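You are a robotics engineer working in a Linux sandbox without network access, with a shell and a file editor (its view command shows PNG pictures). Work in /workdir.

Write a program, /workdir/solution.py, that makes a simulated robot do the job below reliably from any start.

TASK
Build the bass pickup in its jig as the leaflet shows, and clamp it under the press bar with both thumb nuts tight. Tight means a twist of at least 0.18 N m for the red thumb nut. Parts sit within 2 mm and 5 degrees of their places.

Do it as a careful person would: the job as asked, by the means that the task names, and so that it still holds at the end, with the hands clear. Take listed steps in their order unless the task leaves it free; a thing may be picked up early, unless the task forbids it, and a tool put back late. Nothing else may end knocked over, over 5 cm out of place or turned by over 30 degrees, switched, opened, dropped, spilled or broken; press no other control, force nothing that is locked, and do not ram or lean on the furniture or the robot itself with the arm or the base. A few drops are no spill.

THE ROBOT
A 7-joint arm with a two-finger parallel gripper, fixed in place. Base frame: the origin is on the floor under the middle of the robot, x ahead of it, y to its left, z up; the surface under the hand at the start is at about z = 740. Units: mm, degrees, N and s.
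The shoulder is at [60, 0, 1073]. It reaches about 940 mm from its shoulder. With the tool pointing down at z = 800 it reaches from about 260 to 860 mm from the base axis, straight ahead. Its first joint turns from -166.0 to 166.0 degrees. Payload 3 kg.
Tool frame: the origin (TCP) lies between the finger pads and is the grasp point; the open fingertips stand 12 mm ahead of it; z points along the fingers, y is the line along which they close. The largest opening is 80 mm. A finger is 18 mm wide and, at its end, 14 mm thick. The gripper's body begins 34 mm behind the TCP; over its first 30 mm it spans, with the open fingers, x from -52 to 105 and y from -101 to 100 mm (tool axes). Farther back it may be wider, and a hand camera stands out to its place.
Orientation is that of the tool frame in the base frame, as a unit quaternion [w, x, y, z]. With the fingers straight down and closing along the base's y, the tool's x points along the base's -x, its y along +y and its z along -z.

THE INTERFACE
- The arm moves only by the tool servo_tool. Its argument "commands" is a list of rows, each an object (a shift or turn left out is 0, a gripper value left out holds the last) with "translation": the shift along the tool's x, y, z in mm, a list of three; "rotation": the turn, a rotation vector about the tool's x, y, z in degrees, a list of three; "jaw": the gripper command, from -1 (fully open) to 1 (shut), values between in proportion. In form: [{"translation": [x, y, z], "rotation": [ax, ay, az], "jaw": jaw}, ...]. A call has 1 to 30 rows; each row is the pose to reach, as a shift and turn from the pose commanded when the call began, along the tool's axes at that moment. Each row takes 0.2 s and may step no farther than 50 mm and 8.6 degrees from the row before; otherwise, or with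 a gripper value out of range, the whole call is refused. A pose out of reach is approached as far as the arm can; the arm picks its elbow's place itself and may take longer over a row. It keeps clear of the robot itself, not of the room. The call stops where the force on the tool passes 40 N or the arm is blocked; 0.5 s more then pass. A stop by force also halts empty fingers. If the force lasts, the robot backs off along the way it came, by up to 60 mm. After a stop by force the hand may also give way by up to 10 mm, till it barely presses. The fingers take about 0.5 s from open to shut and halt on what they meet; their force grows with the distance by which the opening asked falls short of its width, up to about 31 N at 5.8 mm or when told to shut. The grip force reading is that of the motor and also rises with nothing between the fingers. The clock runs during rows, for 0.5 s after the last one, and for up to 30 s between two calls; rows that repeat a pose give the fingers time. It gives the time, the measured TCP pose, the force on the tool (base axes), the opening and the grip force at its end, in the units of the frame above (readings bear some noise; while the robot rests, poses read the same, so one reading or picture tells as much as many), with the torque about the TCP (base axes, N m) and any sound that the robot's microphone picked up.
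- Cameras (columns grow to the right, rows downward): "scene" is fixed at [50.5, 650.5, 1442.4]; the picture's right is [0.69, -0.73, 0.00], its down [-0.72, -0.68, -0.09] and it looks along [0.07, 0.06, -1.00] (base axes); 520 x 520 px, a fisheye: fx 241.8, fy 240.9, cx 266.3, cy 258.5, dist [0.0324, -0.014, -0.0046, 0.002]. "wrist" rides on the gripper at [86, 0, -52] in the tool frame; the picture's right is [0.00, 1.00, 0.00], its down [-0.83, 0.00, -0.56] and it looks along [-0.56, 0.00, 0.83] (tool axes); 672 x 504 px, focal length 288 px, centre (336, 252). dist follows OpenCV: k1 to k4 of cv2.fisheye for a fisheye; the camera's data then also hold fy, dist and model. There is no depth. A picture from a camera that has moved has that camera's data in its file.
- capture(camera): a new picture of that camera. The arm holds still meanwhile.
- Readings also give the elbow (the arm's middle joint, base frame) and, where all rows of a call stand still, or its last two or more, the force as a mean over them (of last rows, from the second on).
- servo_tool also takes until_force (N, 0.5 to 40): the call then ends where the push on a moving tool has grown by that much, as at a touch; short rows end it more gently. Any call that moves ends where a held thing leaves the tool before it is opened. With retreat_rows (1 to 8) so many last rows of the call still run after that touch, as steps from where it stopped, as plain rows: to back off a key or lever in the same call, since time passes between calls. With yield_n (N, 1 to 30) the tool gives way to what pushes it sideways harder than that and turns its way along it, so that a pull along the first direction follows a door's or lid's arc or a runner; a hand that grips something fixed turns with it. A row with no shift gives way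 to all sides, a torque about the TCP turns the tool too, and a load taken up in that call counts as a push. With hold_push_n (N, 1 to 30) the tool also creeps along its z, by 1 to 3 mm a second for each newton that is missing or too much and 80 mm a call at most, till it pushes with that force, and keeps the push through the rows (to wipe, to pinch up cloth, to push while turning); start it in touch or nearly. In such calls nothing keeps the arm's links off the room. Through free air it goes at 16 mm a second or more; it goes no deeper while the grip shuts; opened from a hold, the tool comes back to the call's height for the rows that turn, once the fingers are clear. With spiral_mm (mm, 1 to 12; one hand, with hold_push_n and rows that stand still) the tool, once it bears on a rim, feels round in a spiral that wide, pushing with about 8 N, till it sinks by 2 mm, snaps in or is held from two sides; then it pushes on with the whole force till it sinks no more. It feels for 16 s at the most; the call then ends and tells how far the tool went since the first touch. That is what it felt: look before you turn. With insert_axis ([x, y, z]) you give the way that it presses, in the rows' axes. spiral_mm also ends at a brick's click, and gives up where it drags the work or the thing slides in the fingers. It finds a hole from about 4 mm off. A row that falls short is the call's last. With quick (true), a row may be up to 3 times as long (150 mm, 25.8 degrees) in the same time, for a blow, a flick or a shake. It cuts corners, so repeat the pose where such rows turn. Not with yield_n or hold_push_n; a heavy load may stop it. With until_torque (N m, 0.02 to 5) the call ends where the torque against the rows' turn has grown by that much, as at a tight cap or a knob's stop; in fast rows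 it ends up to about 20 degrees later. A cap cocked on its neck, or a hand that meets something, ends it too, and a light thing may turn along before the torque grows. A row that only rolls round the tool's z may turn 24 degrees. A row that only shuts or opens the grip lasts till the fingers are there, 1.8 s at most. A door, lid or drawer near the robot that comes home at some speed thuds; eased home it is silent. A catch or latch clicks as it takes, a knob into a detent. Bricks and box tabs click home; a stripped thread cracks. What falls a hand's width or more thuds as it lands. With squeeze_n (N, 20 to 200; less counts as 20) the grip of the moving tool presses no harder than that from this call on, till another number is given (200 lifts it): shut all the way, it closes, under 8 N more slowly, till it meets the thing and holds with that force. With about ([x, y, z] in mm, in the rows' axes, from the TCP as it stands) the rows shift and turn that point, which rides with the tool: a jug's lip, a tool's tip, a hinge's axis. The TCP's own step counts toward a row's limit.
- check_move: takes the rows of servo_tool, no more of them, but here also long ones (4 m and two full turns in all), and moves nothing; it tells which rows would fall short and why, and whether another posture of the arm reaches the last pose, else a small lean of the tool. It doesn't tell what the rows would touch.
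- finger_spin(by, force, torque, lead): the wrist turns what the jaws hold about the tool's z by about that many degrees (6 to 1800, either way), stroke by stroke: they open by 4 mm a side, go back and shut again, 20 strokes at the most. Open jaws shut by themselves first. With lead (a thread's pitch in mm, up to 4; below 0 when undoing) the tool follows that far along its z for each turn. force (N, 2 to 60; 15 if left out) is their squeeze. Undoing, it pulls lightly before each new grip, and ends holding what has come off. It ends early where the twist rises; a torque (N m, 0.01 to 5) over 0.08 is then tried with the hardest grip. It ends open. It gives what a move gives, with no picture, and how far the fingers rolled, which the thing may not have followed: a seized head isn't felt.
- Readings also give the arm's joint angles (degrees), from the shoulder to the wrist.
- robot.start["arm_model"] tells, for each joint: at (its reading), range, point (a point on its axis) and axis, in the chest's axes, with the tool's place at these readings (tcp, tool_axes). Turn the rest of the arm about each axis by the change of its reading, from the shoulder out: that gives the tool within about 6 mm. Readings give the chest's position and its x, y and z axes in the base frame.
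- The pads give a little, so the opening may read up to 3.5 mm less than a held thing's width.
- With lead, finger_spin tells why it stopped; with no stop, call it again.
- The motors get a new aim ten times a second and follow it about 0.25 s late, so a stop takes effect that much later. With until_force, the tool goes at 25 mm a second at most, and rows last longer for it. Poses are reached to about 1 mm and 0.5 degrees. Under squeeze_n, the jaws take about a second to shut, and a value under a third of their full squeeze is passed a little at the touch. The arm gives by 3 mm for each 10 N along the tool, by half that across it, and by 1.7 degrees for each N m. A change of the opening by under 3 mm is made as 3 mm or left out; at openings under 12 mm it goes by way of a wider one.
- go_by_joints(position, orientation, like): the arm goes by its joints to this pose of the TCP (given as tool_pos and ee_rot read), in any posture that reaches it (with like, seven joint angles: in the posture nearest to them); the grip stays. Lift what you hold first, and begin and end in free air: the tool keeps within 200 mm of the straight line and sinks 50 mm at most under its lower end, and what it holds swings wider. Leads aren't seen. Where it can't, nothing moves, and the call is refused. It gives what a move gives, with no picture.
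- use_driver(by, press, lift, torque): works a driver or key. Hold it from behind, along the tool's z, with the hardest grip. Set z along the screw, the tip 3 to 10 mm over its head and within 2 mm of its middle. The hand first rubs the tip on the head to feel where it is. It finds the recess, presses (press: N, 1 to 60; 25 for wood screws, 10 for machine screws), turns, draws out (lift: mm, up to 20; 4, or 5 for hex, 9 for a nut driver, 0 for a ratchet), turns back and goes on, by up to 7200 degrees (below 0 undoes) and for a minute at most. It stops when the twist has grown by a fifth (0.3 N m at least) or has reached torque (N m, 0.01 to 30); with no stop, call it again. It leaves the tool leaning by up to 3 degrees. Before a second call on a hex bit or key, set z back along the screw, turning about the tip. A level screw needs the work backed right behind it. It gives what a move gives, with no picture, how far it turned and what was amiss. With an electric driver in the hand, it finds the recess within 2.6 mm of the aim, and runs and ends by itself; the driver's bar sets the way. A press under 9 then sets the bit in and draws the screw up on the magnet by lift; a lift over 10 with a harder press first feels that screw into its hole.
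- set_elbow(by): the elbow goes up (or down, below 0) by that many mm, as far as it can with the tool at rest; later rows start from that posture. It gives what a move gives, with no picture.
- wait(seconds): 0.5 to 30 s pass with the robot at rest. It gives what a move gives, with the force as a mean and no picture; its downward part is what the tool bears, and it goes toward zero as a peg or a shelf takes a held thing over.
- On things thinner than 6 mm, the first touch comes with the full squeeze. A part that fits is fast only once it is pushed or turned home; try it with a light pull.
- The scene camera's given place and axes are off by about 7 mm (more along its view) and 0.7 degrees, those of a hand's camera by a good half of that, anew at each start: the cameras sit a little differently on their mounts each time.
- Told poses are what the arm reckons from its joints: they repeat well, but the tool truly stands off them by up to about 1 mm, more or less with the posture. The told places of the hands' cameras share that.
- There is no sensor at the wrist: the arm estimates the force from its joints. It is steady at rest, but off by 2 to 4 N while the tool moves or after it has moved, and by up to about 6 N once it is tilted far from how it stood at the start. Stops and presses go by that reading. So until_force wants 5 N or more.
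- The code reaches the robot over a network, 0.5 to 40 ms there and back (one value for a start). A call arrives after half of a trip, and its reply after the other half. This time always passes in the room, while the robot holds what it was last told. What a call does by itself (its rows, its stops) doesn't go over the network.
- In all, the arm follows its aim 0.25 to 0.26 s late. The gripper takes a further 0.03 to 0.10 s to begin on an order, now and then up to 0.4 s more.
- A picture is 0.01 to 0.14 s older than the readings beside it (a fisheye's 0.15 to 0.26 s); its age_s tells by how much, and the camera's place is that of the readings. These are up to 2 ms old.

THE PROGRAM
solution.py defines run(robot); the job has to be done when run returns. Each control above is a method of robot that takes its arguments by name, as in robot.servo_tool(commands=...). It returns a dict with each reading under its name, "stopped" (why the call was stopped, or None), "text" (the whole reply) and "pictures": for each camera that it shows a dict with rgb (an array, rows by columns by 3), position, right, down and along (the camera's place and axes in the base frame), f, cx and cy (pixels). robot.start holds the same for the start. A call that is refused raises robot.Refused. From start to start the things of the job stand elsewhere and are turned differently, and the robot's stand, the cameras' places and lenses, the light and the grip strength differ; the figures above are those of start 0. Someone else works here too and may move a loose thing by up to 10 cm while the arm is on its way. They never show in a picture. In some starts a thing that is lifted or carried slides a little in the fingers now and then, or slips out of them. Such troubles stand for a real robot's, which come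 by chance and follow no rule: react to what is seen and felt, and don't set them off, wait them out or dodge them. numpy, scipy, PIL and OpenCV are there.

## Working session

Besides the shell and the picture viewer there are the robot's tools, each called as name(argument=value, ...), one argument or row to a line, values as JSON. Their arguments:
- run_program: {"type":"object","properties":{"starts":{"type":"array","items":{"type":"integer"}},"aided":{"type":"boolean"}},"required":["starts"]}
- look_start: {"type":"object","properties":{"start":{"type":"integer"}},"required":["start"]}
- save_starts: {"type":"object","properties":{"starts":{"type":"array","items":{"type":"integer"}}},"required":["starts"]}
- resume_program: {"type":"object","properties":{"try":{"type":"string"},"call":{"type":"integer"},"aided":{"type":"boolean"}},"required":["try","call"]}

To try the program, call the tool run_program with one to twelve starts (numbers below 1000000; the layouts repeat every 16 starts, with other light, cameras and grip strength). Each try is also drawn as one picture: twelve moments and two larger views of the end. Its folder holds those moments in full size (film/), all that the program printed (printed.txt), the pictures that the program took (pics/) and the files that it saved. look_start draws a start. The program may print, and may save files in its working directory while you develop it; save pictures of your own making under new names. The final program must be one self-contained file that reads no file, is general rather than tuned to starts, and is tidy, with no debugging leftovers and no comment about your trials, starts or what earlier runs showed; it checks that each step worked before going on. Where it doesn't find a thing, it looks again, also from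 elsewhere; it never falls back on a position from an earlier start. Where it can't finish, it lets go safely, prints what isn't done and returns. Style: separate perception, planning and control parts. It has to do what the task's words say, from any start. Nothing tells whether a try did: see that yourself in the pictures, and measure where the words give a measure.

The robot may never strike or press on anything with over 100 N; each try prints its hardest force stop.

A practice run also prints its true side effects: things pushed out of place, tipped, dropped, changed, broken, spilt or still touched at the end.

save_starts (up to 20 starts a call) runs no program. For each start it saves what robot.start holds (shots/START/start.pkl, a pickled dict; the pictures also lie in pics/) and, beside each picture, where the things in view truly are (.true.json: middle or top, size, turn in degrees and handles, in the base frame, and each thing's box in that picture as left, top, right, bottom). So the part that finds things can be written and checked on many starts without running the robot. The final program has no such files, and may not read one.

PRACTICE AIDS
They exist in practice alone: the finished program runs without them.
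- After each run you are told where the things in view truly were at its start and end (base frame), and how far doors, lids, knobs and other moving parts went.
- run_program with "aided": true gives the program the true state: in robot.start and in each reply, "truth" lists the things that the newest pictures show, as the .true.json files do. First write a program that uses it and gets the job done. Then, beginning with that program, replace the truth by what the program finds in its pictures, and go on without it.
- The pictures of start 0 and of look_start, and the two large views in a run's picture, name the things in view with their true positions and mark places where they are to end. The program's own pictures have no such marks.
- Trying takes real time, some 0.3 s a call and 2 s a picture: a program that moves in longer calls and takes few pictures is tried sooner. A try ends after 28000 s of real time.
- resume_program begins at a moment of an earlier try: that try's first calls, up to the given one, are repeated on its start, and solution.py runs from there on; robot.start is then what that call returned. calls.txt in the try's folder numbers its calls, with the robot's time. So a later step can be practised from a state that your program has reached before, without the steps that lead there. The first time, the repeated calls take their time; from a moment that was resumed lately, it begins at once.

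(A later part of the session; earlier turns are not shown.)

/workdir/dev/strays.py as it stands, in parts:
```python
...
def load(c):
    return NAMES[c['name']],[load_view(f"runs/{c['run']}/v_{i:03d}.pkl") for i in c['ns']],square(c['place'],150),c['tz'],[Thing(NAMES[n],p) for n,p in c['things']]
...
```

```bash
cd /workdir && cat src/50_arm.py; cat dev/dbg.py; cat dev/util.py; cat dev/lg.sh; cat dev/x13.py
```

```text
# ======================================================================================================================
# Control
# ======================================================================================================================

class Setback(Exception):
    """A step didn't work; it can be tried again after a look round."""


class Stuck(Exception):
    """The job can't go on."""


STILL = np.zeros(6)
TOUCH_FORCE = 6.0


class Arm:
    """Moves the hand and keeps its latest readings."""

    def __init__(self, robot):
        self.robot, self.camera = robot, Camera()
        self.read(robot.start)

    def read(self, reply):
        w, x, y, z = reply['ee_rot']
        self.pose = frame(reply['tool_pos'], Rotation.from_quat([x, y, z, w]).as_matrix())
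        self.opening, self.joints = reply['grip_width'], np.array(reply['joint angles'])
        self.force, self.torque = np.array(reply['contact_force']), np.array(reply['wrist_torque'])
        self.stopped, self.text = reply['stopped'], reply['text']

    def call(self, control, **arguments):
        try:
            return getattr(self.robot, control)(**arguments)
        except self.robot.Refused as refusal:
            raise Setback(f'the robot refused a call ({refusal})') from None

    def look(self):
        return View(self.call('capture', camera='wrist')['pictures']['wrist'], self.pose, self.opening, self.camera)

    def send(self, steps, opening=None, **options):
        """One call, with rows given as steps from where the tool stands."""
        rows = [{'translation': step[:3].tolist(), 'rotation': step[3:].tolist()} for step in np.array(steps, float)]
        if opening is not None:
            for row in rows:
                row['jaw'] = float(np.clip(1 - opening / 40, -1, 1))
        self.read(self.call('servo_tool', commands=rows, **options))

    def follow(self, poses, opening=None, **options):
        """Goes through the poses, a row for each. Tells whether the arm got to the last one."""
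        for first in range(0, len(poses), 27):
            part = poses[first:first + 27]
            part = line(self.pose, part[0], 48)[:-1][:3] + part
            self.send([step_between(self.pose, pose) for pose in part], opening, **options)
            if self.stopped or distance(self.pose, part[-1]) > 12:
                return False
        return True

    def move(self, poses, opening=None):
        """Goes through poses in free air."""
        if poses and not self.follow(poses + poses[-1:], opening):
            raise Setback(f'a move fell short ({self.stopped or "out of reach"})')

    def move_to(self, goal, opening=None, pace=20.0):
        self.move(line(self.pose, goal, pace), opening)

    def settle(self, goal, tolerance=0.5):
        for _ in range(2):
            if distance(self.pose, goal) > tolerance:
                self.move_to(goal)

    def lower(self, depth, pace=1.0, force=TOUCH_FORCE):
        """Goes straight down by depth, or until the hand meets something. Gives how far it is short."""
        goal = shift(z=-depth) @ self.pose
        self.follow(line(self.pose, goal, pace), until_force=force)
        return self.pose[2, 3] - goal[2, 3]

    def rise(self, height, opening=None, pace=10.0):
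        self.move_to(shift(z=height) @ self.pose, opening, pace)

    def set_opening(self, opening):
        self.send([STILL] * 3, opening)

    def holds(self, shape):
        """Whether the shut fingers stand far enough apart for such a part. The pads give a little."""
        return self.opening > 2 * shape.half[1] - 6

    def downward(self):
        return (-self.pose[2, :3]).tolist()

    def feel_for_hole(self):
        self.send([STILL] * 2, hold_push_n=8, spiral_mm=3, insert_axis=self.downward())

    def slide(self, poses):
        """Goes through the poses while it presses down."""
        return self.follow(poses, hold_push_n=8, insert_axis=self.downward())

    def spin(self, torque):
        """Runs a nut down its thread for some turns. Tells whether its twist rose."""
        self.read(self.call('finger_spin', by=1440, force=15, torque=torque, lead=1.0))
        return self.stopped is not None

    def twists(self, angle):
        """Turns the hand clockwise by this angle in six steps. Gives the twist that it reads after each."""
        readings = []
        for _ in range(6):
            self.send([np.r_[0, 0, 0, 0, 0, angle / 6]] * 2)
            readings.append(self.torque[2])
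        return readings

    def raise_elbow(self):
        """Puts the elbow back up, as planning takes it to be."""
        if abs(self.joints[2]) > 22:
            self.read(self.call('set_elbow', by=300))

    def unwind(self, pose):
        """Goes to a pose in free air by the joints, into the posture that planning takes the arm to have."""
        x, y, z, w = Rotation.from_matrix(pose[:3, :3]).as_quat().tolist()
        position, like = pose[:3, 3].tolist(), arm_joints(pose).tolist()
        self.read(self.call('go_by_joints', position=position, orientation=[w, x, y, z], like=like))
import pickle, re, time, traceback
np.set_printoptions(precision=1, suppress=True, linewidth=220)
_log = open('log.txt', 'w'); _n = [0]; _depth = [0]; _calls = [0]
def log(*a): print(' ' * _depth[0], *a, file=_log, flush=True)
def _short(x):
    if isinstance(x, Thing) and x.fallen: c = x.pose @ inverse(ON_ITS_SIDE); return f'{x.shape.name}_@{c[:3, 3]}/y{yaw_of(c):.0f}/t{tilt_of(c):.0f}'
    if isinstance(x, Thing): return f'{x.shape.name}@{x.pose[:3, 3]}/y{yaw_of(x.pose):.0f}/t{tilt_of(x.pose):.0f}'
    if isinstance(x, Shape): return x.name
    if isinstance(x, Step): return x.shape.name
    if isinstance(x, Grasp): return f'G{x.tool[:3, 3]} y{yaw_of(x.tool @ POINT_DOWN):.0f} t{tilt_of(x.tool @ POINT_DOWN):.0f} o{x.opening:.0f}'
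    if isinstance(x, np.ndarray) and x.shape == (4, 4): return str(x[:3, 3])
    if isinstance(x, (float, np.floating)): return f'{x:.2f}' if abs(x) < 1 else f'{x:.1f}'
    if isinstance(x, (list, tuple)): return f'[{len(x)}]'
    if isinstance(x, View): return 'view'
    return str(x)[:30]
def _wrap(cls, name):
    f = getattr(cls, name)
    def g(self, *a, **k):
        log(f'{name}({", ".join(map(_short, a))}) #{_calls[0]}'); _depth[0] += 1
        try:
            r = f(self, *a, **k)
            if r is not None and not isinstance(r, list): log('->', _short(r))
            return r
        except Exception as e:
            if not hasattr(e, 'told'): e.told = 1; log('!!', repr(e))
            raise
        finally: _depth[0] -= 1
    setattr(cls, name, g)
for _m in 'take_stock look_around search_bench take set_down drag insert seen_in_place screw_on recover fit tighten withdraw find_astray'.split():
    if hasattr(Job, _m): _wrap(Job, _m)
for _m in 'lower feel_for_hole slide spin'.split(): _wrap(Arm, _m)
_settle = Arm.settle
def settle(self, goal, *a, **k):
    before = self.pose; _settle(self, goal, *a, **k)
    if traceback.extract_stack(limit=2)[0].name == 'line_up': log('lined', step_between(goal, before)[[0, 1, 5]], step_between(goal, self.pose)[[0, 1, 3, 4, 5]]); self.lined = goal
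Arm.settle = settle
_lower = Arm.lower
def lower(self, *a, **k):
    r = _lower(self, *a, **k)
    if traceback.extract_stack(limit=2)[0].name == 'insert': log('aside', step_between(self.lined, self.pose)[[0, 1, 3, 4, 5]])
    return r
Arm.lower = lower
_look = Arm.look
def look(self):
    v = _look(self); _calls[0] += 1; v.n = _n[0]; _n[0] += 1
    pickle.dump(dict(png=cv2.imencode('.png', v.image.astype(np.uint8))[1], f=v.focal, cx=v.centre[0] + .5, cy=v.centre[1] + .5, tool=v.tool, opening=v.opening, mount=v.camera.mount), open(f'v_{v.n:03d}.pkl', 'wb'))
    return v
Arm.look = look
_read = Arm.read
def read(self, reply):
    _read(self, reply); _calls[0] += 1 if hasattr(self, 'began') else 0; self.began = 1
    extra = [l for l in self.text.split('\n') if ': [' not in l and not l.startswith(('time_s', 'grip_width', 'gripper_force', 'chest'))]
    if extra or self.stopped: log('   *', f"t{reply['time_s']:.0f}", self.pose[:3, 3], 'F', self.force, 'o', self.opening, str(extra)[:260])
Arm.read = read
_fit = fit_pose
def fit_pose(shape, guess, views, spread, solids=(), search=True):
    r = _fit(shape, guess, views, spread, solids, search)
    who = traceback.extract_stack(limit=2)[0].name
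    if who in ('look_at_seat', 'look_at_jig') or (who == 'fit_hold' and (spread[1] < 0.45 or r.quality > 0.6)) or (who == 'refit' and spread[0] > 1.5):
        log(f'fit {who} v{getattr(views[0] if len(views) else 0, "n", -1)} {shape.name} q{r.quality:.2f} s{r.share:.2f}', step_between(guess, r.pose))
    return r
_update = Bench.update
def update(self, views, area):
    before = list(self.loose); _update(self, views, area)
    same = lambda t, ts: any(u.shape is t.shape and distance(u.pose, t.pose) < 4 for u in ts)
    log('update', [v.n for v in views][::max(1, len(views) - 1)], 'new:', [_short(t) for t in self.loose if not same(t, before)], 'gone:', [_short(t) for t in before if not same(t, self.loose)])
Bench.update = update
_elbow = Arm.raise_elbow
def raise_elbow(self):
    j, p = self.joints, self.pose; _elbow(self)
    if j is not self.joints: log('elbow', j, self.joints, step_between(p, self.pose)[:3])
Arm.raise_elbow = raise_elbow
_run = run
def run(robot):
    t = time.time()
    try: _run(robot)
    except Exception: log(traceback.format_exc()); raise
    finally: print('real time %.0f s, %d calls, %d pictures' % (time.time() - t, _calls[0], _n[0]))
_stray = find_stray
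def find_stray(app, views, *a):
    t = time.process_time(); r = _stray(app, views, *a); log('STRAY', app.shape.name, [v.n for v in views], _short(r), f'{time.process_time() - t:.0f}s'); return r
import glob, pickle, sys, numpy as np, cv2
sys.path.insert(0, '/workdir/dev')
from sheet import sheet
def source(names=None):
    return ''.join(open(f).read() for f in sorted(glob.glob('/workdir/src/*.py')) if names is None or any(n in f for n in names))
def load_lib(g):
    import types
    m = types.ModuleType('lib'); sys.modules['lib'] = m
    open('/tmp/lib.py', 'w').write(source())
    exec(compile(source(), '/tmp/lib.py', 'exec'), m.__dict__)
    g.update({k: v for k, v in m.__dict__.items() if not k.startswith('__')}); return m
def draw(view, things, scale=3, margin=25, solids=(), gamma=0.8, full=False, text=None):
    import lib
    pts = [lib.Edges(view, s, p, solids).pixels for s, p in things]
    allp = np.vstack(pts) if pts else np.zeros((0, 2))
    if full or not len(allp): lo, hi = np.array([0, 0]), np.array([672, 504])
    else: lo = np.maximum(allp.min(0) - margin, 0).astype(int); hi = np.minimum(allp.max(0) + margin, [672, 504]).astype(int)
    im = cv2.resize((255 * (view.image[lo[1]:hi[1], lo[0]:hi[0]].clip(0, 255) / 255) ** gamma).astype(np.uint8), None, fx=scale, fy=scale, interpolation=cv2.INTER_CUBIC)
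    for k, uv in enumerate(pts):
        for a in (uv - lo + 0.5) * scale - 0.5: cv2.circle(im, (int(a[0] * 16), int(a[1] * 16)), int(8 + 5 * scale), [(0, 255, 0), (255, 0, 255), (0, 255, 255)][k % 3], -1, cv2.LINE_AA, 4)
    if text: cv2.putText(im, text, (3, 14), 0, 0.5, (255, 255, 0), 1, cv2.LINE_AA)
    return im
def load_view(path, camera=None):
    import lib
    d = pickle.load(open(path, 'rb'))
    if 'png' in d: d['rgb'] = cv2.imdecode(d['png'], 1)
    if camera is None:
        camera = lib.Camera(); camera.mount = d['mount']
    return lib.View(d, d['tool'], d['opening'], camera)
#!/bin/bash
# lg.sh run [from] [to]
sed -e "s/, 'stops so far[^']*'//; s/'stops so far[^']*'\(, \)\?//" runs/$1/log.txt | grep -v "\[\]$\|look_at_jig\|elbow\|far as the arm can: row 1'\]" | sed -e 's/(the readings are from after the stop); the commanded pose is now the measured one//; s/^ *//; s/the force on the tool changed by as much as was asked; the commanded pose now lies on the row.s line, as far along as the tool got/touch/; s/stopped: the twist at the wrist rose to the torque asked for/twist/' | awk '/^->/{printf " %s", $0; next}{printf "\n%s", $0}' | cut -c1-${W:-170} | sed -n "${2:-1},${3:-2000}p"
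# practice only: drops a nut again and again, so that it lands in all ways, and fetches it anew
def _nuts(robot, near):
    ts = [t for t in robot.capture(camera='wrist').get('truth', []) if 'nut' in t['name']]
    return [(t['tilt'], t['centre']) for t in sorted(ts, key=lambda t: math.dist(t['centre'][:2], near[:2]))][:1]
def _run(robot):
    job = Job(robot); arm = job.arm; job.take_stock(); bench = job.bench
    rng = np.random.default_rng(int(arm.look().image.sum()) % 100000); count = [0]
    _take = job.take
    def take(thing, grasp):
        tilt = round(tilt_of(thing.pose)); r = _take(thing, grasp)
        print('  took', thing.shape.name, 'believed tilt', tilt, thing.pose[:2, 3].round(), 'lean', round(tilt_of(arm.pose @ POINT_DOWN)), r, flush=True)
        return r
    job.take = take
    def cycle():
        while job.mishaps: bench.add_strays(*job.mishaps.pop())
        job.fetch(NUT)
        print('fetched; truth', _nuts(robot, arm.pose[:3, 3]), flush=True)
        if count[0] >= 5: job.set_down(); return
        count[0] += 1
        goal = job.seat_of(STEPS[-1]) @ shift(z=20) @ inverse(job.held.pose)
        poses = job.planner().low_route(arm.pose, goal, swept_hand(arm.opening) + job.held.solids())
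        i = int(rng.integers(max(1, len(poses) // 2))); arm.move(poses[:i + 1])
        for _ in range(50):
            p = arm.pose @ shift(); q = shift(z=rng.uniform(10, 30)) @ pointing_down(p[:3, 3], bearing_of(p) + rng.uniform(-60, 150), rng.uniform(-65, -45))
            if job.planner().leeway(q, 40) > 8 and job.planner().route(p, q, swept_hand(30) + job.held.solids()): break
        job.go(q)
        swing = [q @ turn(y=-k * 7.0) for k in range(1, 4)] if rng.random() < 0.5 else [q @ shift(x=-4 * k, z=-4 * k) for k in range(1, 4)]
        rows = [{'translation': s[:3].tolist(), 'rotation': s[3:].tolist(), 'jaw': 0.0} for s in (step_between(arm.pose, t) for t in swing)]
        if min(job.planner().leeway(t, 40) for t in swing) < 5: rows = [{'jaw': 0.0}] * 3
        arm.read(robot.servo_tool(commands=rows)); arm.set_opening(0)
        print('dropped', _nuts(robot, arm.pose[:3, 3]), flush=True)
        raise Setback('practice drop')
    try: job.persist(cycle, attempts=14)
    except Stuck as s: print('STUCK', s)
    job.withdraw()
```

```bash
cd /workdir && sed -n 78,135p runs/050_start183/calls.txt | tr '\n' ';'; echo; ls runs/050_start183/pics | grep png | tr '\n' ' '; cat runs/050_start183/pics/099_wrist.json; cat dev/sheet.py; ls dev
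```

```text
78 150.7 s servo_tool;79 150.7 s capture;80 153.9 s servo_tool;81 153.9 s capture;82 158.0 s servo_tool;83 158.0 s capture;84 163.7 s servo_tool;85 166.6 s servo_tool;86 166.7 s capture;87 168.4 s servo_tool;88 168.5 s capture;89 170.2 s servo_tool;90 170.2 s capture;91 172.0 s servo_tool;92 172.0 s capture;93 173.8 s servo_tool;94 173.8 s capture;95 176.4 s servo_tool;96 176.4 s capture;97 177.6 s set_elbow;98 180.1 s servo_tool;99 180.1 s capture;100 182.6 s servo_tool;101 182.6 s capture;102 185.0 s servo_tool;103 185.0 s capture;104 187.5 s servo_tool;105 187.6 s capture;106 188.9 s set_elbow;107 191.4 s servo_tool;108 191.4 s capture;109 197.2 s servo_tool;110 197.2 s capture;111 198.2 s set_elbow;112 200.5 s servo_tool;113 200.6 s capture;114 201.4 s set_elbow;115 203.9 s servo_tool;116 203.9 s capture;117 206.4 s servo_tool;118 206.5 s capture;119 208.8 s servo_tool;120 208.9 s capture;121 211.4 s servo_tool;122 211.4 s capture;123 243.5 s servo_tool;124 244.6 s servo_tool;125 244.6 s capture;126 247.4 s servo_tool;127 247.4 s capture;128 250.8 s servo_tool;129 250.8 s capture;130 254.0 s servo_tool;131 254.0 s capture;132 263.6 s servo_tool;133 266.2 s servo_tool;134 266.2 s capture;135 269.0 s servo_tool;
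000_scene.png 000_wrist.png 002_wrist.png 004_wrist.png 007_wrist.png 009_wrist.png 011_wrist.png 014_wrist.png 017_wrist.png 021_wrist.png 024_wrist.png 027_wrist.png 029_wrist.png 032_wrist.png 035_wrist.png 038_wrist.png 041_wrist.png 044_wrist.png 046_wrist.png 049_wrist.png 051_wrist.png 054_wrist.png 056_wrist.png 059_wrist.png 061_wrist.png 064_wrist.png 066_wrist.png 069_wrist.png 075_wrist.png 078_wrist.png 085_wrist.png 092_wrist.png 094_wrist.png 096_wrist.png 099_wrist.png 101_wrist.png 105_wrist.png 107_wrist.png 109_wrist.png 111_wrist.png 114_wrist.png 116_wrist.png 119_wrist.png 121_wrist.png 124_wrist.png 126_wrist.png 129_wrist.png 132_wrist.png 135_wrist.png 138_wrist.png 140_wrist.png 143_wrist.png 145_wrist.png 149_wrist.png 151_wrist.png 153_wrist.png 155_wrist.png 159_wrist.png 161_wrist.png 163_wrist.png 165_wrist.png 169_wrist.png 171_wrist.png 173_wrist.png 175_wrist.png 179_wrist.png 182_wrist.png 185_wrist.png 187_wrist.png 190_wrist.png 194_wrist.png 197_wrist.png 199_wrist.png 201_wrist.png 203_wrist.png 207_wrist.png 210_wrist.png 213_wrist.png 216_wrist.png 218_wrist.png 221_wrist.png 223_wrist.png 227_wrist.png 229_wrist.png 231_wrist.png 233_wrist.png 237_wrist.png 239_wrist.png 241_wrist.png 243_wrist.png 246_wrist.png 249_wrist.png 251_wrist.png 253_wrist.png {"position": [510.3, 665.3, 983.6], "right": [0.7805, -0.6252, -0.0068], "down": [-0.5139, -0.6475, 0.5627], "along": [-0.3562, -0.4356, -0.8266], "f": 287.5, "cx": 336.0, "cy": 252.0, "age_s": 0.042}import sys, pickle, numpy as np, cv2
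def load(f):
    if f.endswith('.pkl'):
        r = pickle.load(open(f, 'rb'))
        if isinstance(r, tuple): r = r[0]
        return r['pictures']['wrist']['rgb']
    return cv2.imread(f)[:, :, ::-1]
def sheet(ims, out, cols=2, scale=1.0, gamma=1.0):
    h = max(i.shape[0] for i in ims); w = max(i.shape[1] for i in ims)
    rows = (len(ims) + cols - 1) // cols
    S = np.zeros((rows * h, cols * w, 3), np.uint8)
    for k, i in enumerate(ims): S[k // cols * h:k // cols * h + i.shape[0], k % cols * w:k % cols * w + i.shape[1]] = i
    if gamma != 1: S = (255 * (S / 255.) ** gamma).astype(np.uint8)
    if scale != 1: S = cv2.resize(S, None, fx=scale, fy=scale, interpolation=cv2.INTER_CUBIC if scale > 1 else cv2.INTER_AREA)
    cv2.imwrite(out, S[:, :, ::-1])
if __name__ == '__main__':
    import argparse
    ap = argparse.ArgumentParser(); ap.add_argument('f', nargs='+'); ap.add_argument('-c', type=int, default=2); ap.add_argument('-s', type=float, default=1); ap.add_argument('-g', type=float, default=1); ap.add_argument('-o', default='/workdir/view/a.png'); ap.add_argument('-r', default=None)
    a = ap.parse_args()
    ims = [load(f) for f in a.f]
    if a.r:
        x0, y0, x1, y1 = map(int, a.r.split(',')); ims = [i[y0:y1, x0:x1] for i in ims]
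    sheet(ims, a.o, a.c, a.s, a.g)
at.py
base.py
build.py
cal16.pkl
dbg.py
dl.sh
drop.py
ed.py
final_a.py
final_b.py
final_c.py
inv.py
inv0.pkl
inv1.pkl
kin.py
lg.sh
m1.py
m2.py
m3.py
m4.py
m5.py
met.py
par0.pkl
rebuild.py
sheet.py
show.py
sim.py
slips.py
src_a
src_c
stock.py
strays.py
surv.py
t1.py
t10.py
t11.py
t12.py
t13.py
t14.py
t15.py
t16.py
t17.py
t18.py
t19.py
t2.py
t20.py
t21.py
t22.py
t23.py
t24.py
t25.py
t26.py
t3.py
t30.py
t31.py
t32.py
t33.py
t34.py
t35.py
t36.py
t4.py
t40.py
t41.py
t42.py
t43.py
t44.py
t45.py
t46.py
t47.py
t48.py
t49.py
t5.py
t6.py
t7.py
t8.py
t9.py
top.py
truth.py
util.py
x1.py
x10.py
x11.py
x12.py
x13.py
x2.py
x3.py
x4.py
x5.py
x6.py
x7.py
x8.py
x9.py
x_survey.py
xlib.py
xpick.py
```

```bash
cd /workdir && P=runs/050_start183/pics; python3 dev/sheet.py $P/092_wrist.png $P/094_wrist.png $P/096_wrist.png $P/099_wrist.png -c 2 -o view/a.png; cat dev/slips.py | head -40; cat dev/strays.py | head -60
```

```text
import glob,re,collections
takes=collections.Counter(); rows=[]
for f in sorted(glob.glob('runs/*/log.txt')):
    last=None;n=0;out=[];phase=''
    for l in open(f):
        m=re.match(r'\s*take\((.*?)_?@',l)
        if m: last=m.group(1);phase='lift'
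        if re.match(r'\s*(insert|set_down)\(',l): phase=l.strip()[:3]
        if re.match(r'\s*-> True',l) and phase=='lift' and last: takes[last]+=1;n+=1;phase='up'
        if 'left the tool' in l and l.strip().startswith('*'):
            m=re.search(r't(\d+) \[([^\]]*)\].*?row (\d+)',l); out.append(f'{last[:4]}/{phase}/n{n}/t{m.group(1)}/z{float(m.group(2).split()[2]):.0f}')
    if out: print(f[5:-8],n,' '.join(out))
print(takes)
"""Rebuilds the bench at each STRAY search of some runs -> /tmp/strays.pkl"""
import sys,re,os; sys.path.insert(0,'dev')
from sim import *
NAMES={s.name:s for s in (JIG,LEAFLET,HOLDER,REST)+PARTS}
def cases(run):
    k=0; out=[]; lines=open(f'runs/{run}/log.txt').read().split('\n'); place=None
    for i,l in enumerate(lines):
        if l.startswith(' fit('): depth_ok=True; pending=True
        if re.match(r' *seen_in_place',l):
            ind=len(l)-len(l.lstrip())
            for l2 in lines[i+1:]:
                if len(l2)-len(l2.lstrip())<=ind: break
                if l2.strip().startswith('-> ['): k+=1
        m=re.match(r' *look_around\(\[(.*?)\]',l)
        if m: place=np.array(m.group(1).split(),float)
        m=re.match(r' *STRAY (.*?) \[(.*?)\] (.*)',l)
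        if m: out.append((run,m.group(1),[int(x) for x in m.group(2).split(',')],k,place,m.group(3)))
    return out
def rebuild(run,name,ns,k,place,told):
    n=int(run.split('start')[1]); ts=[Thing(t.shape,t.pose.copy()) for t in REAL[n%16]]; b=bench_of(ts)
    cam=load_view(f'runs/{run}/v_{ns[0]:03d}.pkl').camera; views=[load_view(f'runs/{run}/v_{i:03d}.pkl',cam) for i in ns]
    close=[load_view(f'runs/{run}/v_{i:03d}.pkl',cam) for i in range(19,25)]
    b.jig.pose=fit_pose(JIG,b.jig.pose,close,(1,1,1,0,0,0.5),b.jig.solids()[2:]).pose; b.table_z=b.jig.pose[2,3]-JIG_HEIGHT
    b.loose=[t for t in b.loose if t.shape not in PARTS]
    for step in STEPS[:k]: b.built.append(Thing(step.shape,(b.jig if step.base is None else b.built[step.base]).pose@step.seat))
    b.update(views,square(place,150))
    return dict(run=run,name=name,ns=ns,k=k,place=place,told=told,tz=b.table_z,things=[(t.shape.name,t.pose) for t in b.things()])
def load(c):
    return NAMES[c['name']],[load_view(f"runs/{c['run']}/v_{i:03d}.pkl") for i in c['ns']],square(c['place'],150),c['tz'],[Thing(NAMES[n],p) for n,p in c['things']]
if __name__=='__main__':
    cs=[rebuild(*c) for run in sys.argv[1:] for c in cases(run)]
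    pickle.dump(cs,open('/tmp/strays.pkl','wb'))
    for i,c in enumerate(cs): print(i,c['run'],c['name'],c['ns'][0],c['k'],c['place'],c['told'])
```

View /workdir/view/a.png

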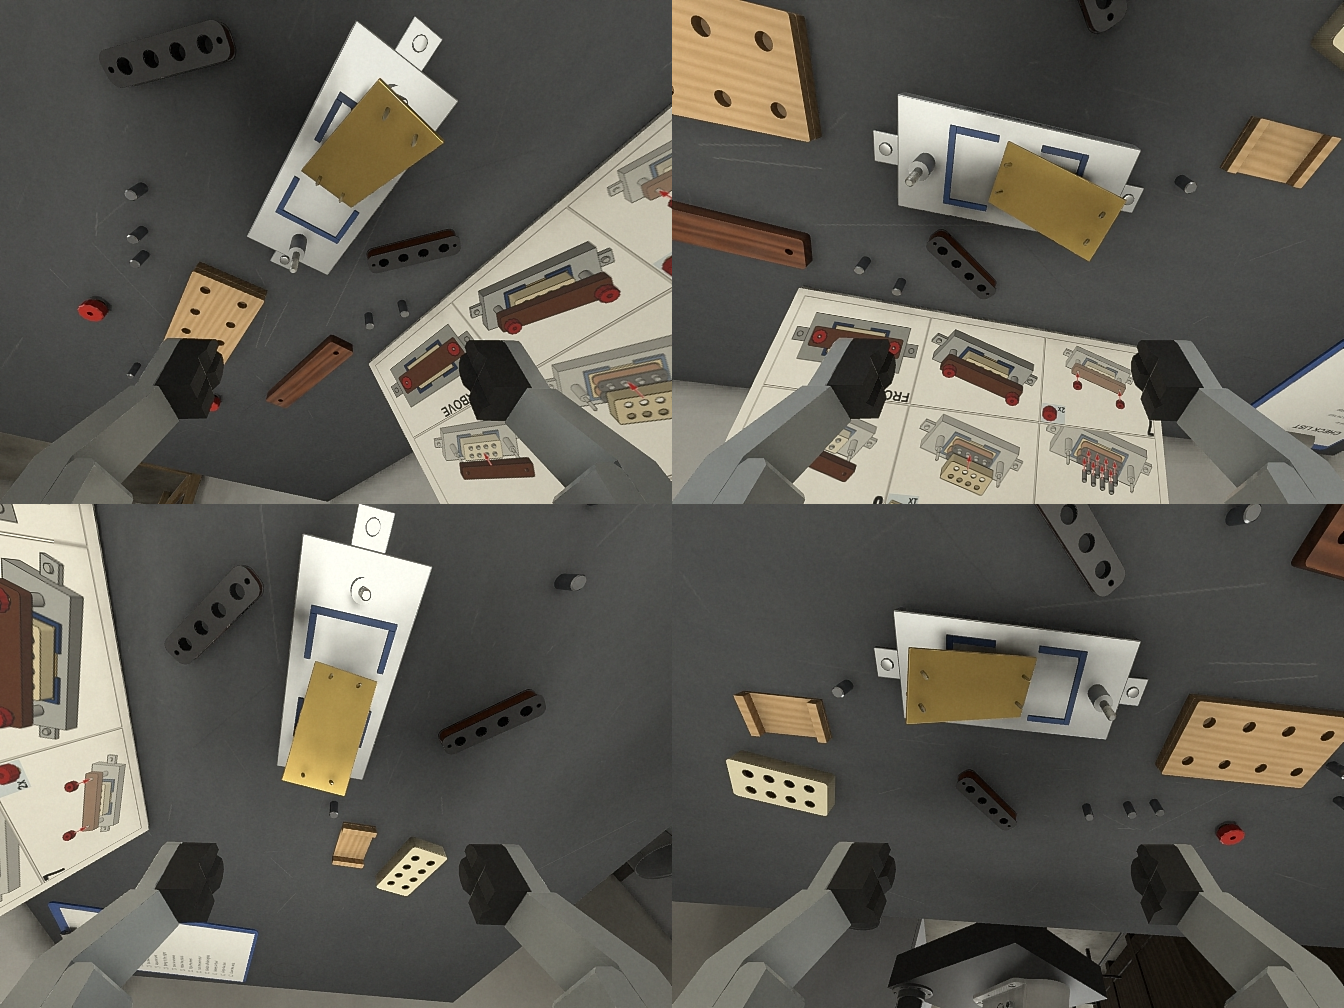

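```bash
cd /workdir && python3 - <<'E'
import json,glob,re
import numpy as np
fs=sorted(glob.glob('runs/050_start188/pics/*_wrist.json'))
print(' | '.join(f"{f.split('/')[-1][:3]} {np.round(json.load(open(f))['position']).astype(int).tolist()}" for f in fs[30:110]))
E
```

```text
095 [595, 338, 832] | 097 [595, 338, 806] | 103 [595, 338, 834] | 107 [645, 115, 828] | 113 [645, 114, 858] | 116 [576, 112, 832] | 120 [577, 113, 807] | 125 [578, 112, 836] | 132 [627, 200, 831] | 136 [627, 199, 813] | 139 [627, 199, 842] | 143 [632, 114, 845] | 149 [633, 114, 860] | 152 [668, 440, 804] | 155 [668, 439, 778] | 158 [668, 439, 808] | 165 [703, 406, 832] | 167 [703, 406, 813] | 170 [703, 406, 843] | 174 [656, 114, 849] | 180 [656, 114, 860] | 182 [796, 204, 834] | 186 [798, 204, 816] | 189 [798, 204, 844] | 192 [633, 86, 852] | 199 [634, 86, 866] | 201 [605, 209, 832] | 205 [606, 209, 815] | 208 [606, 209, 844] | 211 [633, 105, 850] | 218 [633, 104, 866] | 220 [649, 315, 832] | 222 [649, 316, 816] | 227 [648, 316, 845] | 232 [577, 275, 983] | 234 [552, 180, 983] | 237 [663, 128, 982] | 239 [716, 231, 984] | 241 [710, -6, 832] | 245 [712, -6, 816] | 248 [712, -6, 845] | 252 [633, 124, 850] | 258 [633, 123, 851] | 264 [633, 124, 851] | 271 [633, 124, 851] | 277 [634, 124, 852] | 283 [633, 123, 852] | 290 [632, 124, 852] | 296 [633, 123, 852] | 309 [578, 275, 983] | 311 [552, 179, 983] | 313 [663, 128, 983] | 315 [717, 232, 983] | 318 [559, 114, 831] | 321 [560, 114, 816] | 324 [560, 113, 845] | 327 [634, 123, 850] | 333 [634, 123, 850] | 338 [633, 123, 851] | 345 [634, 124, 851] | 351 [632, 122, 851] | 355 [633, 122, 850] | 361 [633, 123, 850] | 367 [633, 123, 850] | 379 [578, 275, 982] | 382 [553, 180, 983] | 384 [664, 128, 983] | 386 [716, 231, 983] | 388 [558, 115, 832] | 391 [561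, 113, 815] | 396 [561, 113, 846] | 399 [634, 122, 851] | 406 [633, 121, 850] | 412 [633, 121, 850] | 418 [633, 122, 851] | 423 [633, 121, 851] | 427 [633, 121, 850] | 434 [632, 122, 851] | 440 [634, 121, 850] | 453 [578, 274, 983]
```

```bash
cd /workdir && P=runs/050_start188/pics; python3 dev/sheet.py $P/232_wrist.png $P/234_wrist.png $P/237_wrist.png $P/239_wrist.png $P/252_wrist.png $P/258_wrist.png -c 3 -r 120,60,552,420 -o view/a.png; sed -n 195,232p runs/050_start188/calls.txt | tr '\n' ';'
```

```text
195 292.0 s servo_tool;196 293.3 s servo_tool;197 293.3 s capture;198 297.2 s servo_tool;199 298.6 s servo_tool;200 299.7 s servo_tool;201 304.2 s servo_tool;202 304.3 s capture;203 307.0 s servo_tool;204 307.0 s capture;205 310.4 s servo_tool;206 310.4 s capture;207 313.5 s servo_tool;208 313.5 s capture;209 318.9 s servo_tool;210 319.0 s capture;211 319.9 s servo_tool;212 320.9 s servo_tool;213 323.0 s servo_tool;214 323.0 s capture;215 324.3 s servo_tool;216 325.7 s servo_tool;217 325.7 s capture;218 328.5 s servo_tool;219 329.5 s servo_tool;220 329.5 s capture;221 330.4 s servo_tool;222 331.3 s servo_tool;223 333.6 s servo_tool;224 335.1 s servo_tool;225 336.1 s servo_tool;226 336.1 s capture;227 337.0 s servo_tool;228 337.9 s servo_tool;229 340.0 s servo_tool;230 341.4 s servo_tool;231 342.3 s servo_tool;232 342.3 s capture;
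```

View /workdir/view/a.png

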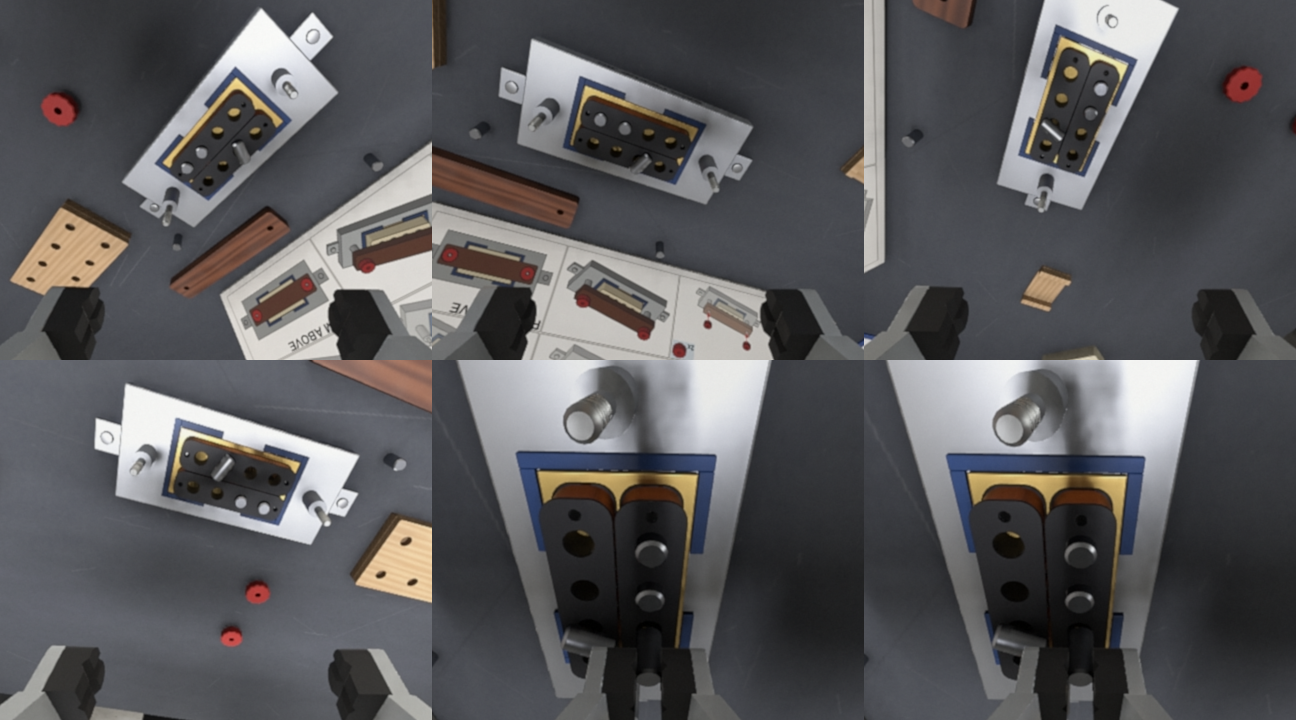

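```bash
cd /workdir && cat dev/drop.py; cat dev/sim.py | head -50; python3 dev/slips.py | tail -70 | cut -c1-200; nproc; ls runs | sed 's/_start.*//' | uniq -c | tr '\n' ' '; df -h /workdir | tail -1
```

```text
# practice only: lets go of parts on the way, to exercise the recovery
_R = [None]; _dropped = set(); _insert = Job.insert
def insert(self, step):
    r = _R[0] = _R[0] or np.random.default_rng(int(self.arm.look().image.sum()) % 100000)
    k = [i for i, s in enumerate(STEPS) if s is step][0]
    if k not in _dropped:
        _dropped.add(k)
        if r.random() < 0.45:
            arm = self.arm; goal = self.seat_of(step) @ shift(z=step.entry + 8.5) @ inverse(self.held.pose)
            poses = self.planner().low_route(arm.pose, goal, swept_hand(arm.opening) + self.held.solids())
            marks = [t for t in self.bench.things() if t.shape in (JIG, HOLDER, REST)]
            near = [i for i, p in enumerate(poses[:-2]) if min(math.dist(p[:2, 3], t.pose[:2, 3]) for t in marks) < 90]
            i = r.choice(near) if near and r.random() < 0.7 else r.integers(max(1, len(poses) - 2))
            log('DROP', step.shape.name, poses[i][:3, 3], 'jig frame', apply(inverse(self.bench.jig.pose), poses[i][:3, 3]))
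            rows = [{'translation': s[:3].tolist(), 'rotation': s[3:].tolist()} for s in (step_between(arm.pose, p) for p in poses[:i + 2])][:30]
            for row in rows[max(0, len(rows) - 3):]: row['jaw'] = float(1 - (arm.opening + 8) / 40)
            arm.read(arm.robot.servo_tool(commands=rows)); arm.set_opening(0)
            raise Setback('practice drop of the ' + step.shape.name)
    return _insert(self, step)
Job.insert = insert
_forced = [0]; _move_for = move_for
def move_for(bench, things):
    mv = _move_for(bench, things)
    if mv and mv.thing.fallen and _forced[0] < 2 and _R[0].random() < 0.5:
        angle = int(_R[0].choice([20, 30, 45, 60, 75, 90, 90, 120, 150])); _forced[0] += 1
        grips = fallen_grips((angle,)); grips = [(_R[0].uniform(0, 12), g) for _, g in grips]
        g = Planner(bench.things(mv.thing), bench.table_z).best_grasp(mv.thing, grips)
        if g: log('FORCED', angle, apply(inverse(g.tool), (0, 0, 9.5)), 'lean', round(tilt_of(mv.thing.pose @ g.tool @ POINT_DOWN))); return Move(mv.thing, grasp=g)
    return mv
"""Offline run of the fetch logic (things teleport). sim.py real|shuffled first last"""
import sys,time; sys.path.insert(0,'dev')
from util import *; m=load_lib(globals()); import inv; from top import top
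np.set_printoptions(precision=0,suppress=True,linewidth=200)
S=dict(inv.S,leaflet=LEAFLET,coil=COIL)
REAL={}
for run in sorted(r for r in glob.glob('runs/*/bench.pkl') if r < 'runs/04'): REAL[int(run.split('start')[1].split('/')[0])%16]=[Thing(S[n],p) for n,p in pickle.load(open(run,'rb'))]
def bench_of(ts):
    b=Bench(ts[0].pose,[t for t in ts if t.shape is LEAFLET][0]); b.loose=[t for t in ts if t.shape not in (JIG,LEAFLET)]; return b
POOL={s:[] for s in PARTS}
for ts in REAL.values():
    j=bench_of(ts).jig.pose
    for t in ts:
        if t.shape in PARTS: POOL[t.shape].append(apply(inverse(j),t.pose[:3,3])[:2])
def layout(kind,n):
    r=np.random.default_rng(n); ts=[Thing(t.shape,t.pose.copy()) for t in REAL[n%16]]
    if kind=='real':
        for t in ts:
            if t.shape is LEAFLET: t.pose=shift(*r.normal(0,1.2,2))@t.pose
            elif t.shape is not JIG and tilt_of(t.pose)<3: t.pose=shift(*r.normal(0,0.7,2))@t.pose
        return bench_of(ts)
    b=bench_of([t for t in ts if t.shape not in PARTS]); leaf=b.fixed[1].pose; foot=level(*leaf[:3,3],yaw_of(leaf))
    for shape in (BAR,PLATE,COVER,COIL,COIL,NUT,NUT)+(MAGNET,)*8:
        while True:
            xy=POOL[shape][r.integers(len(POOL[shape]))]+r.normal(0,25,2); p=level(*apply(b.jig.pose,(*xy,0))[:2],b.table_z,r.uniform(0,360)); t=Thing(shape,p)
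            if kind=='fallen' and shape is MAGNET and r.random()<0.3: t.pose=p@ON_ITS_SIDE
            if kind=='tipped' and shape is NUT: t.pose=p@tilted_nut(r.choice([90,180]))
            if 320<radius_of(p)<870 and Room(t.solids()).clearance(Room(solids_of(b.things())+[(foot,box((-212,212),(0,300),(-10,30)))]))>15: break
        b.loose.append(t)
    return b
WAYS=[]
def play(b):
    outline=b.outline(); msg=[]; tz=b.table_z
    for step in STEPS:
        shape=step.shape; over=b.jig.pose@shift(z=50)@grip(shape,5).tool; at=over
        for _ in range(12):
            t0=time.time(); mv=next_move(b,shape); dt=time.time()-t0
            if mv is None: return False,msg+[f'STUCK {shape.name} r{radius_of(b.lying_about(shape)[0].pose):.0f} {dt:.0f}s']
            th=mv.thing; tag=th.shape.name[:4]+('*' if th.shape is not shape else '')+('_' if th.fallen else f'{tilt_of(th.pose):.0f}' if th.tipped else '')
            if mv.poses:
                if Planner(b.things(),tz).route(at,shift(z=20)@mv.poses[0],swept_hand(50)) is None: return False,msg+['NOROUTE drag '+tag]
                th.pose=level(*(th.pose+mv.poses[-1]-mv.poses[0])[:2,3],tz,yaw_of(th.pose)); at=shift(z=27)@mv.poses[-1]
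                msg.append(f'drag {tag} {len(mv.poses)*8} {dt:.0f}s'); continue
            tool=th.pose@mv.grasp.tool
            if Planner(b.things(),tz).route(at,shift(z=27)@tool,swept_hand(mv.grasp.opening)) is None: return False,msg+['NOROUTE to '+tag]
            b.loose.remove(th); held=as_gripped(th,tool); P=Planner(b.things(),tz); at=shift(z=29)@tool
            if th.shape is shape and fit_for_fitting(held):
                way=P.low_route(at,over,swept_hand(2*shape.half[1])+held.solids()); WAYS.append((shape.name,at,way))
                if way is None: return False,msg+['NOROUTE back '+tag]
                break
015_start30 8 base/lift/n0/t121/z784
018_start39 18 magn/lift/n6/t237/z792
018_start44 19 coil/lift/n1/t162/z782 magn/ins/n12/t394/z838
019_start64 16 base/ins/n1/t160/z830 magn/ins/n8/t322/z838 magn/ins/n11/t398/z837
019_start65 19 magn/ins/n11/t345/z809
019_start92 25 coil/lift/n5/t237/z789 magn/ins/n12/t391/z839 magn/set/n16/t499/z790 magn/set/n18/t559/z787
020_start1 19 base/ins/n5/t312/z782
020_start11 26 coil/up/n3/t198/z836 magn/ins/n11/t402/z839
020_start15 25 magn/set/n16/t567/z782
020_start2 29 magn/ins/n10/t349/z808
020_start3 5 base/lift/n0/t122/z782 coil/ins/n3/t240/z807
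021_start1 42 magn/ins/n16/t566/z838
021_start10 24 base/up/n1/t189/z828
021_start11 52 base/lift/n0/t152/z782 magn/set/n38/t1566/z762 magn/set/n45/t1857/z802 pres/up/n49/t1961/z831
021_start2 101 coil/lift/n6/t255/z790 magn/lift/n13/t475/z792 magn/set/n18/t678/z782
021_start3 23 coil/lift/n3/t184/z790
021_start5 23 magn/ins/n7/t260/z809
022_start102 19 thum/ins/n17/t494/z812
022_start106 18 coil/ins/n2/t205/z837
024_start118 24 base/ins/n1/t132/z783 magn/ins/n7/t305/z808 magn/set/n16/t539/z765
024_start120 15 coil/lift/n1/t142/z790
027_start123 13 base/ins/n1/t153/z828
027_start124 20 base/set/n1/t134/z782 magn/ins/n14/t411/z792
027_start128 19 base/ins/n1/t160/z827 pres/lift/n15/t488/z784 thum/ins/n17/t542/z786
029_start123 15 cove/lift/n11/t417/z788
029_start134 20 thum/ins/n18/t640/z786 thum/ins/n19/t669/z807
029_start140 19 base/set/n1/t125/z784 base/lift/n2/t187/z780
029_start143 18 magn/ins/n11/t336/z838
Counter({'magnet': 1227, 'thumb nut': 438, 'coil': 315, 'baseplate': 154, 'cover': 138, 'press bar': 116})
2
      1 002       2 003       1 004       8 005       8 006       1 007       1 008       1 009       1 010       1 011       1 012       4 013       1 014      12 015       1 016       1 017      12 018      12 019      10 020      10 021      12 022       1 023      12 024       1 025       1 026      12 027       1 028      12 029      12 030       1 031      12 032       1 033       1 034       1 035       1 036       1 037       1 038       1 039       1 040       1 041       1 042       1 043      12 044       1 045       1 046       4 047       5 048       4 049      12 050 /dev/vda        252G   18G   64G  23% /
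```

```bash
cd /workdir && ls shots | head -30 | tr '\n' ' '; python3 - <<'E'
import json,glob
f=sorted(glob.glob('shots/*/**/*.true.json',recursive=True))[0]
d=json.load(open(f)); print(f); 
for t in (d if isinstance(d,list) else d.get('things',d))[:6]: print(t)
E
grep -h "dropped\|fetched" runs/049_*/printed.txt | head -8
```

```text
0 1 10 11 12 13 14 15 2 3 4 5 6 7 8 9 shots/0/pics/000_scene.true.json
{'name': 'brass baseplate', 'centre': [623.0, 626.0, 746.0], 'size': [94.0, 51.0, 12.0], 'yaw': 129.0, 'tilt': 0, 'foot_top_z': [740.0, 752.0], 'box': [373, 153, 399, 170]}
{'name': 'wound coil', 'centre': [548.0, 232.0, 747.0], 'size': [87.0, 22.0, 14.0], 'yaw': 30.0, 'tilt': 0, 'foot_top_z': [740.0, 754.0], 'box': [447, 241, 455, 266]}
{'name': 'wound coil', 'centre': [669.0, 477.0, 747.0], 'size': [87.0, 22.0, 14.0], 'yaw': -31.0, 'tilt': 0, 'foot_top_z': [740.0, 754.0], 'box': [412, 175, 434, 190]}
{'name': 'rod magnet', 'centre': [777.0, 56.0, 749.0], 'size': [10.0, 10.0, 19.0], 'yaw': 62.0, 'tilt': 0, 'foot_top_z': [740.0, 759.0]}
{'name': 'rod magnet', 'centre': [468.0, 49.0, 749.0], 'size': [10.0, 10.0, 19.0], 'yaw': 139.0, 'tilt': 0, 'foot_top_z': [740.0, 759.0]}
{'name': 'rod magnet', 'centre': [545.0, 158.0, 749.0], 'size': [10.0, 10.0, 19.0], 'yaw': -25.0, 'tilt': 0, 'foot_top_z': [740.0, 759.0]}
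fetched; truth [(0, [554.0, 188.0, 776.0])]
dropped []
fetched; truth [(0, [500.0, 243.0, 776.0])]
dropped [(180, [530.0, 90.0, 747.0])]
fetched; truth [(0, [494.0, -9.0, 776.0])]
dropped []
fetched; truth []
dropped []
```

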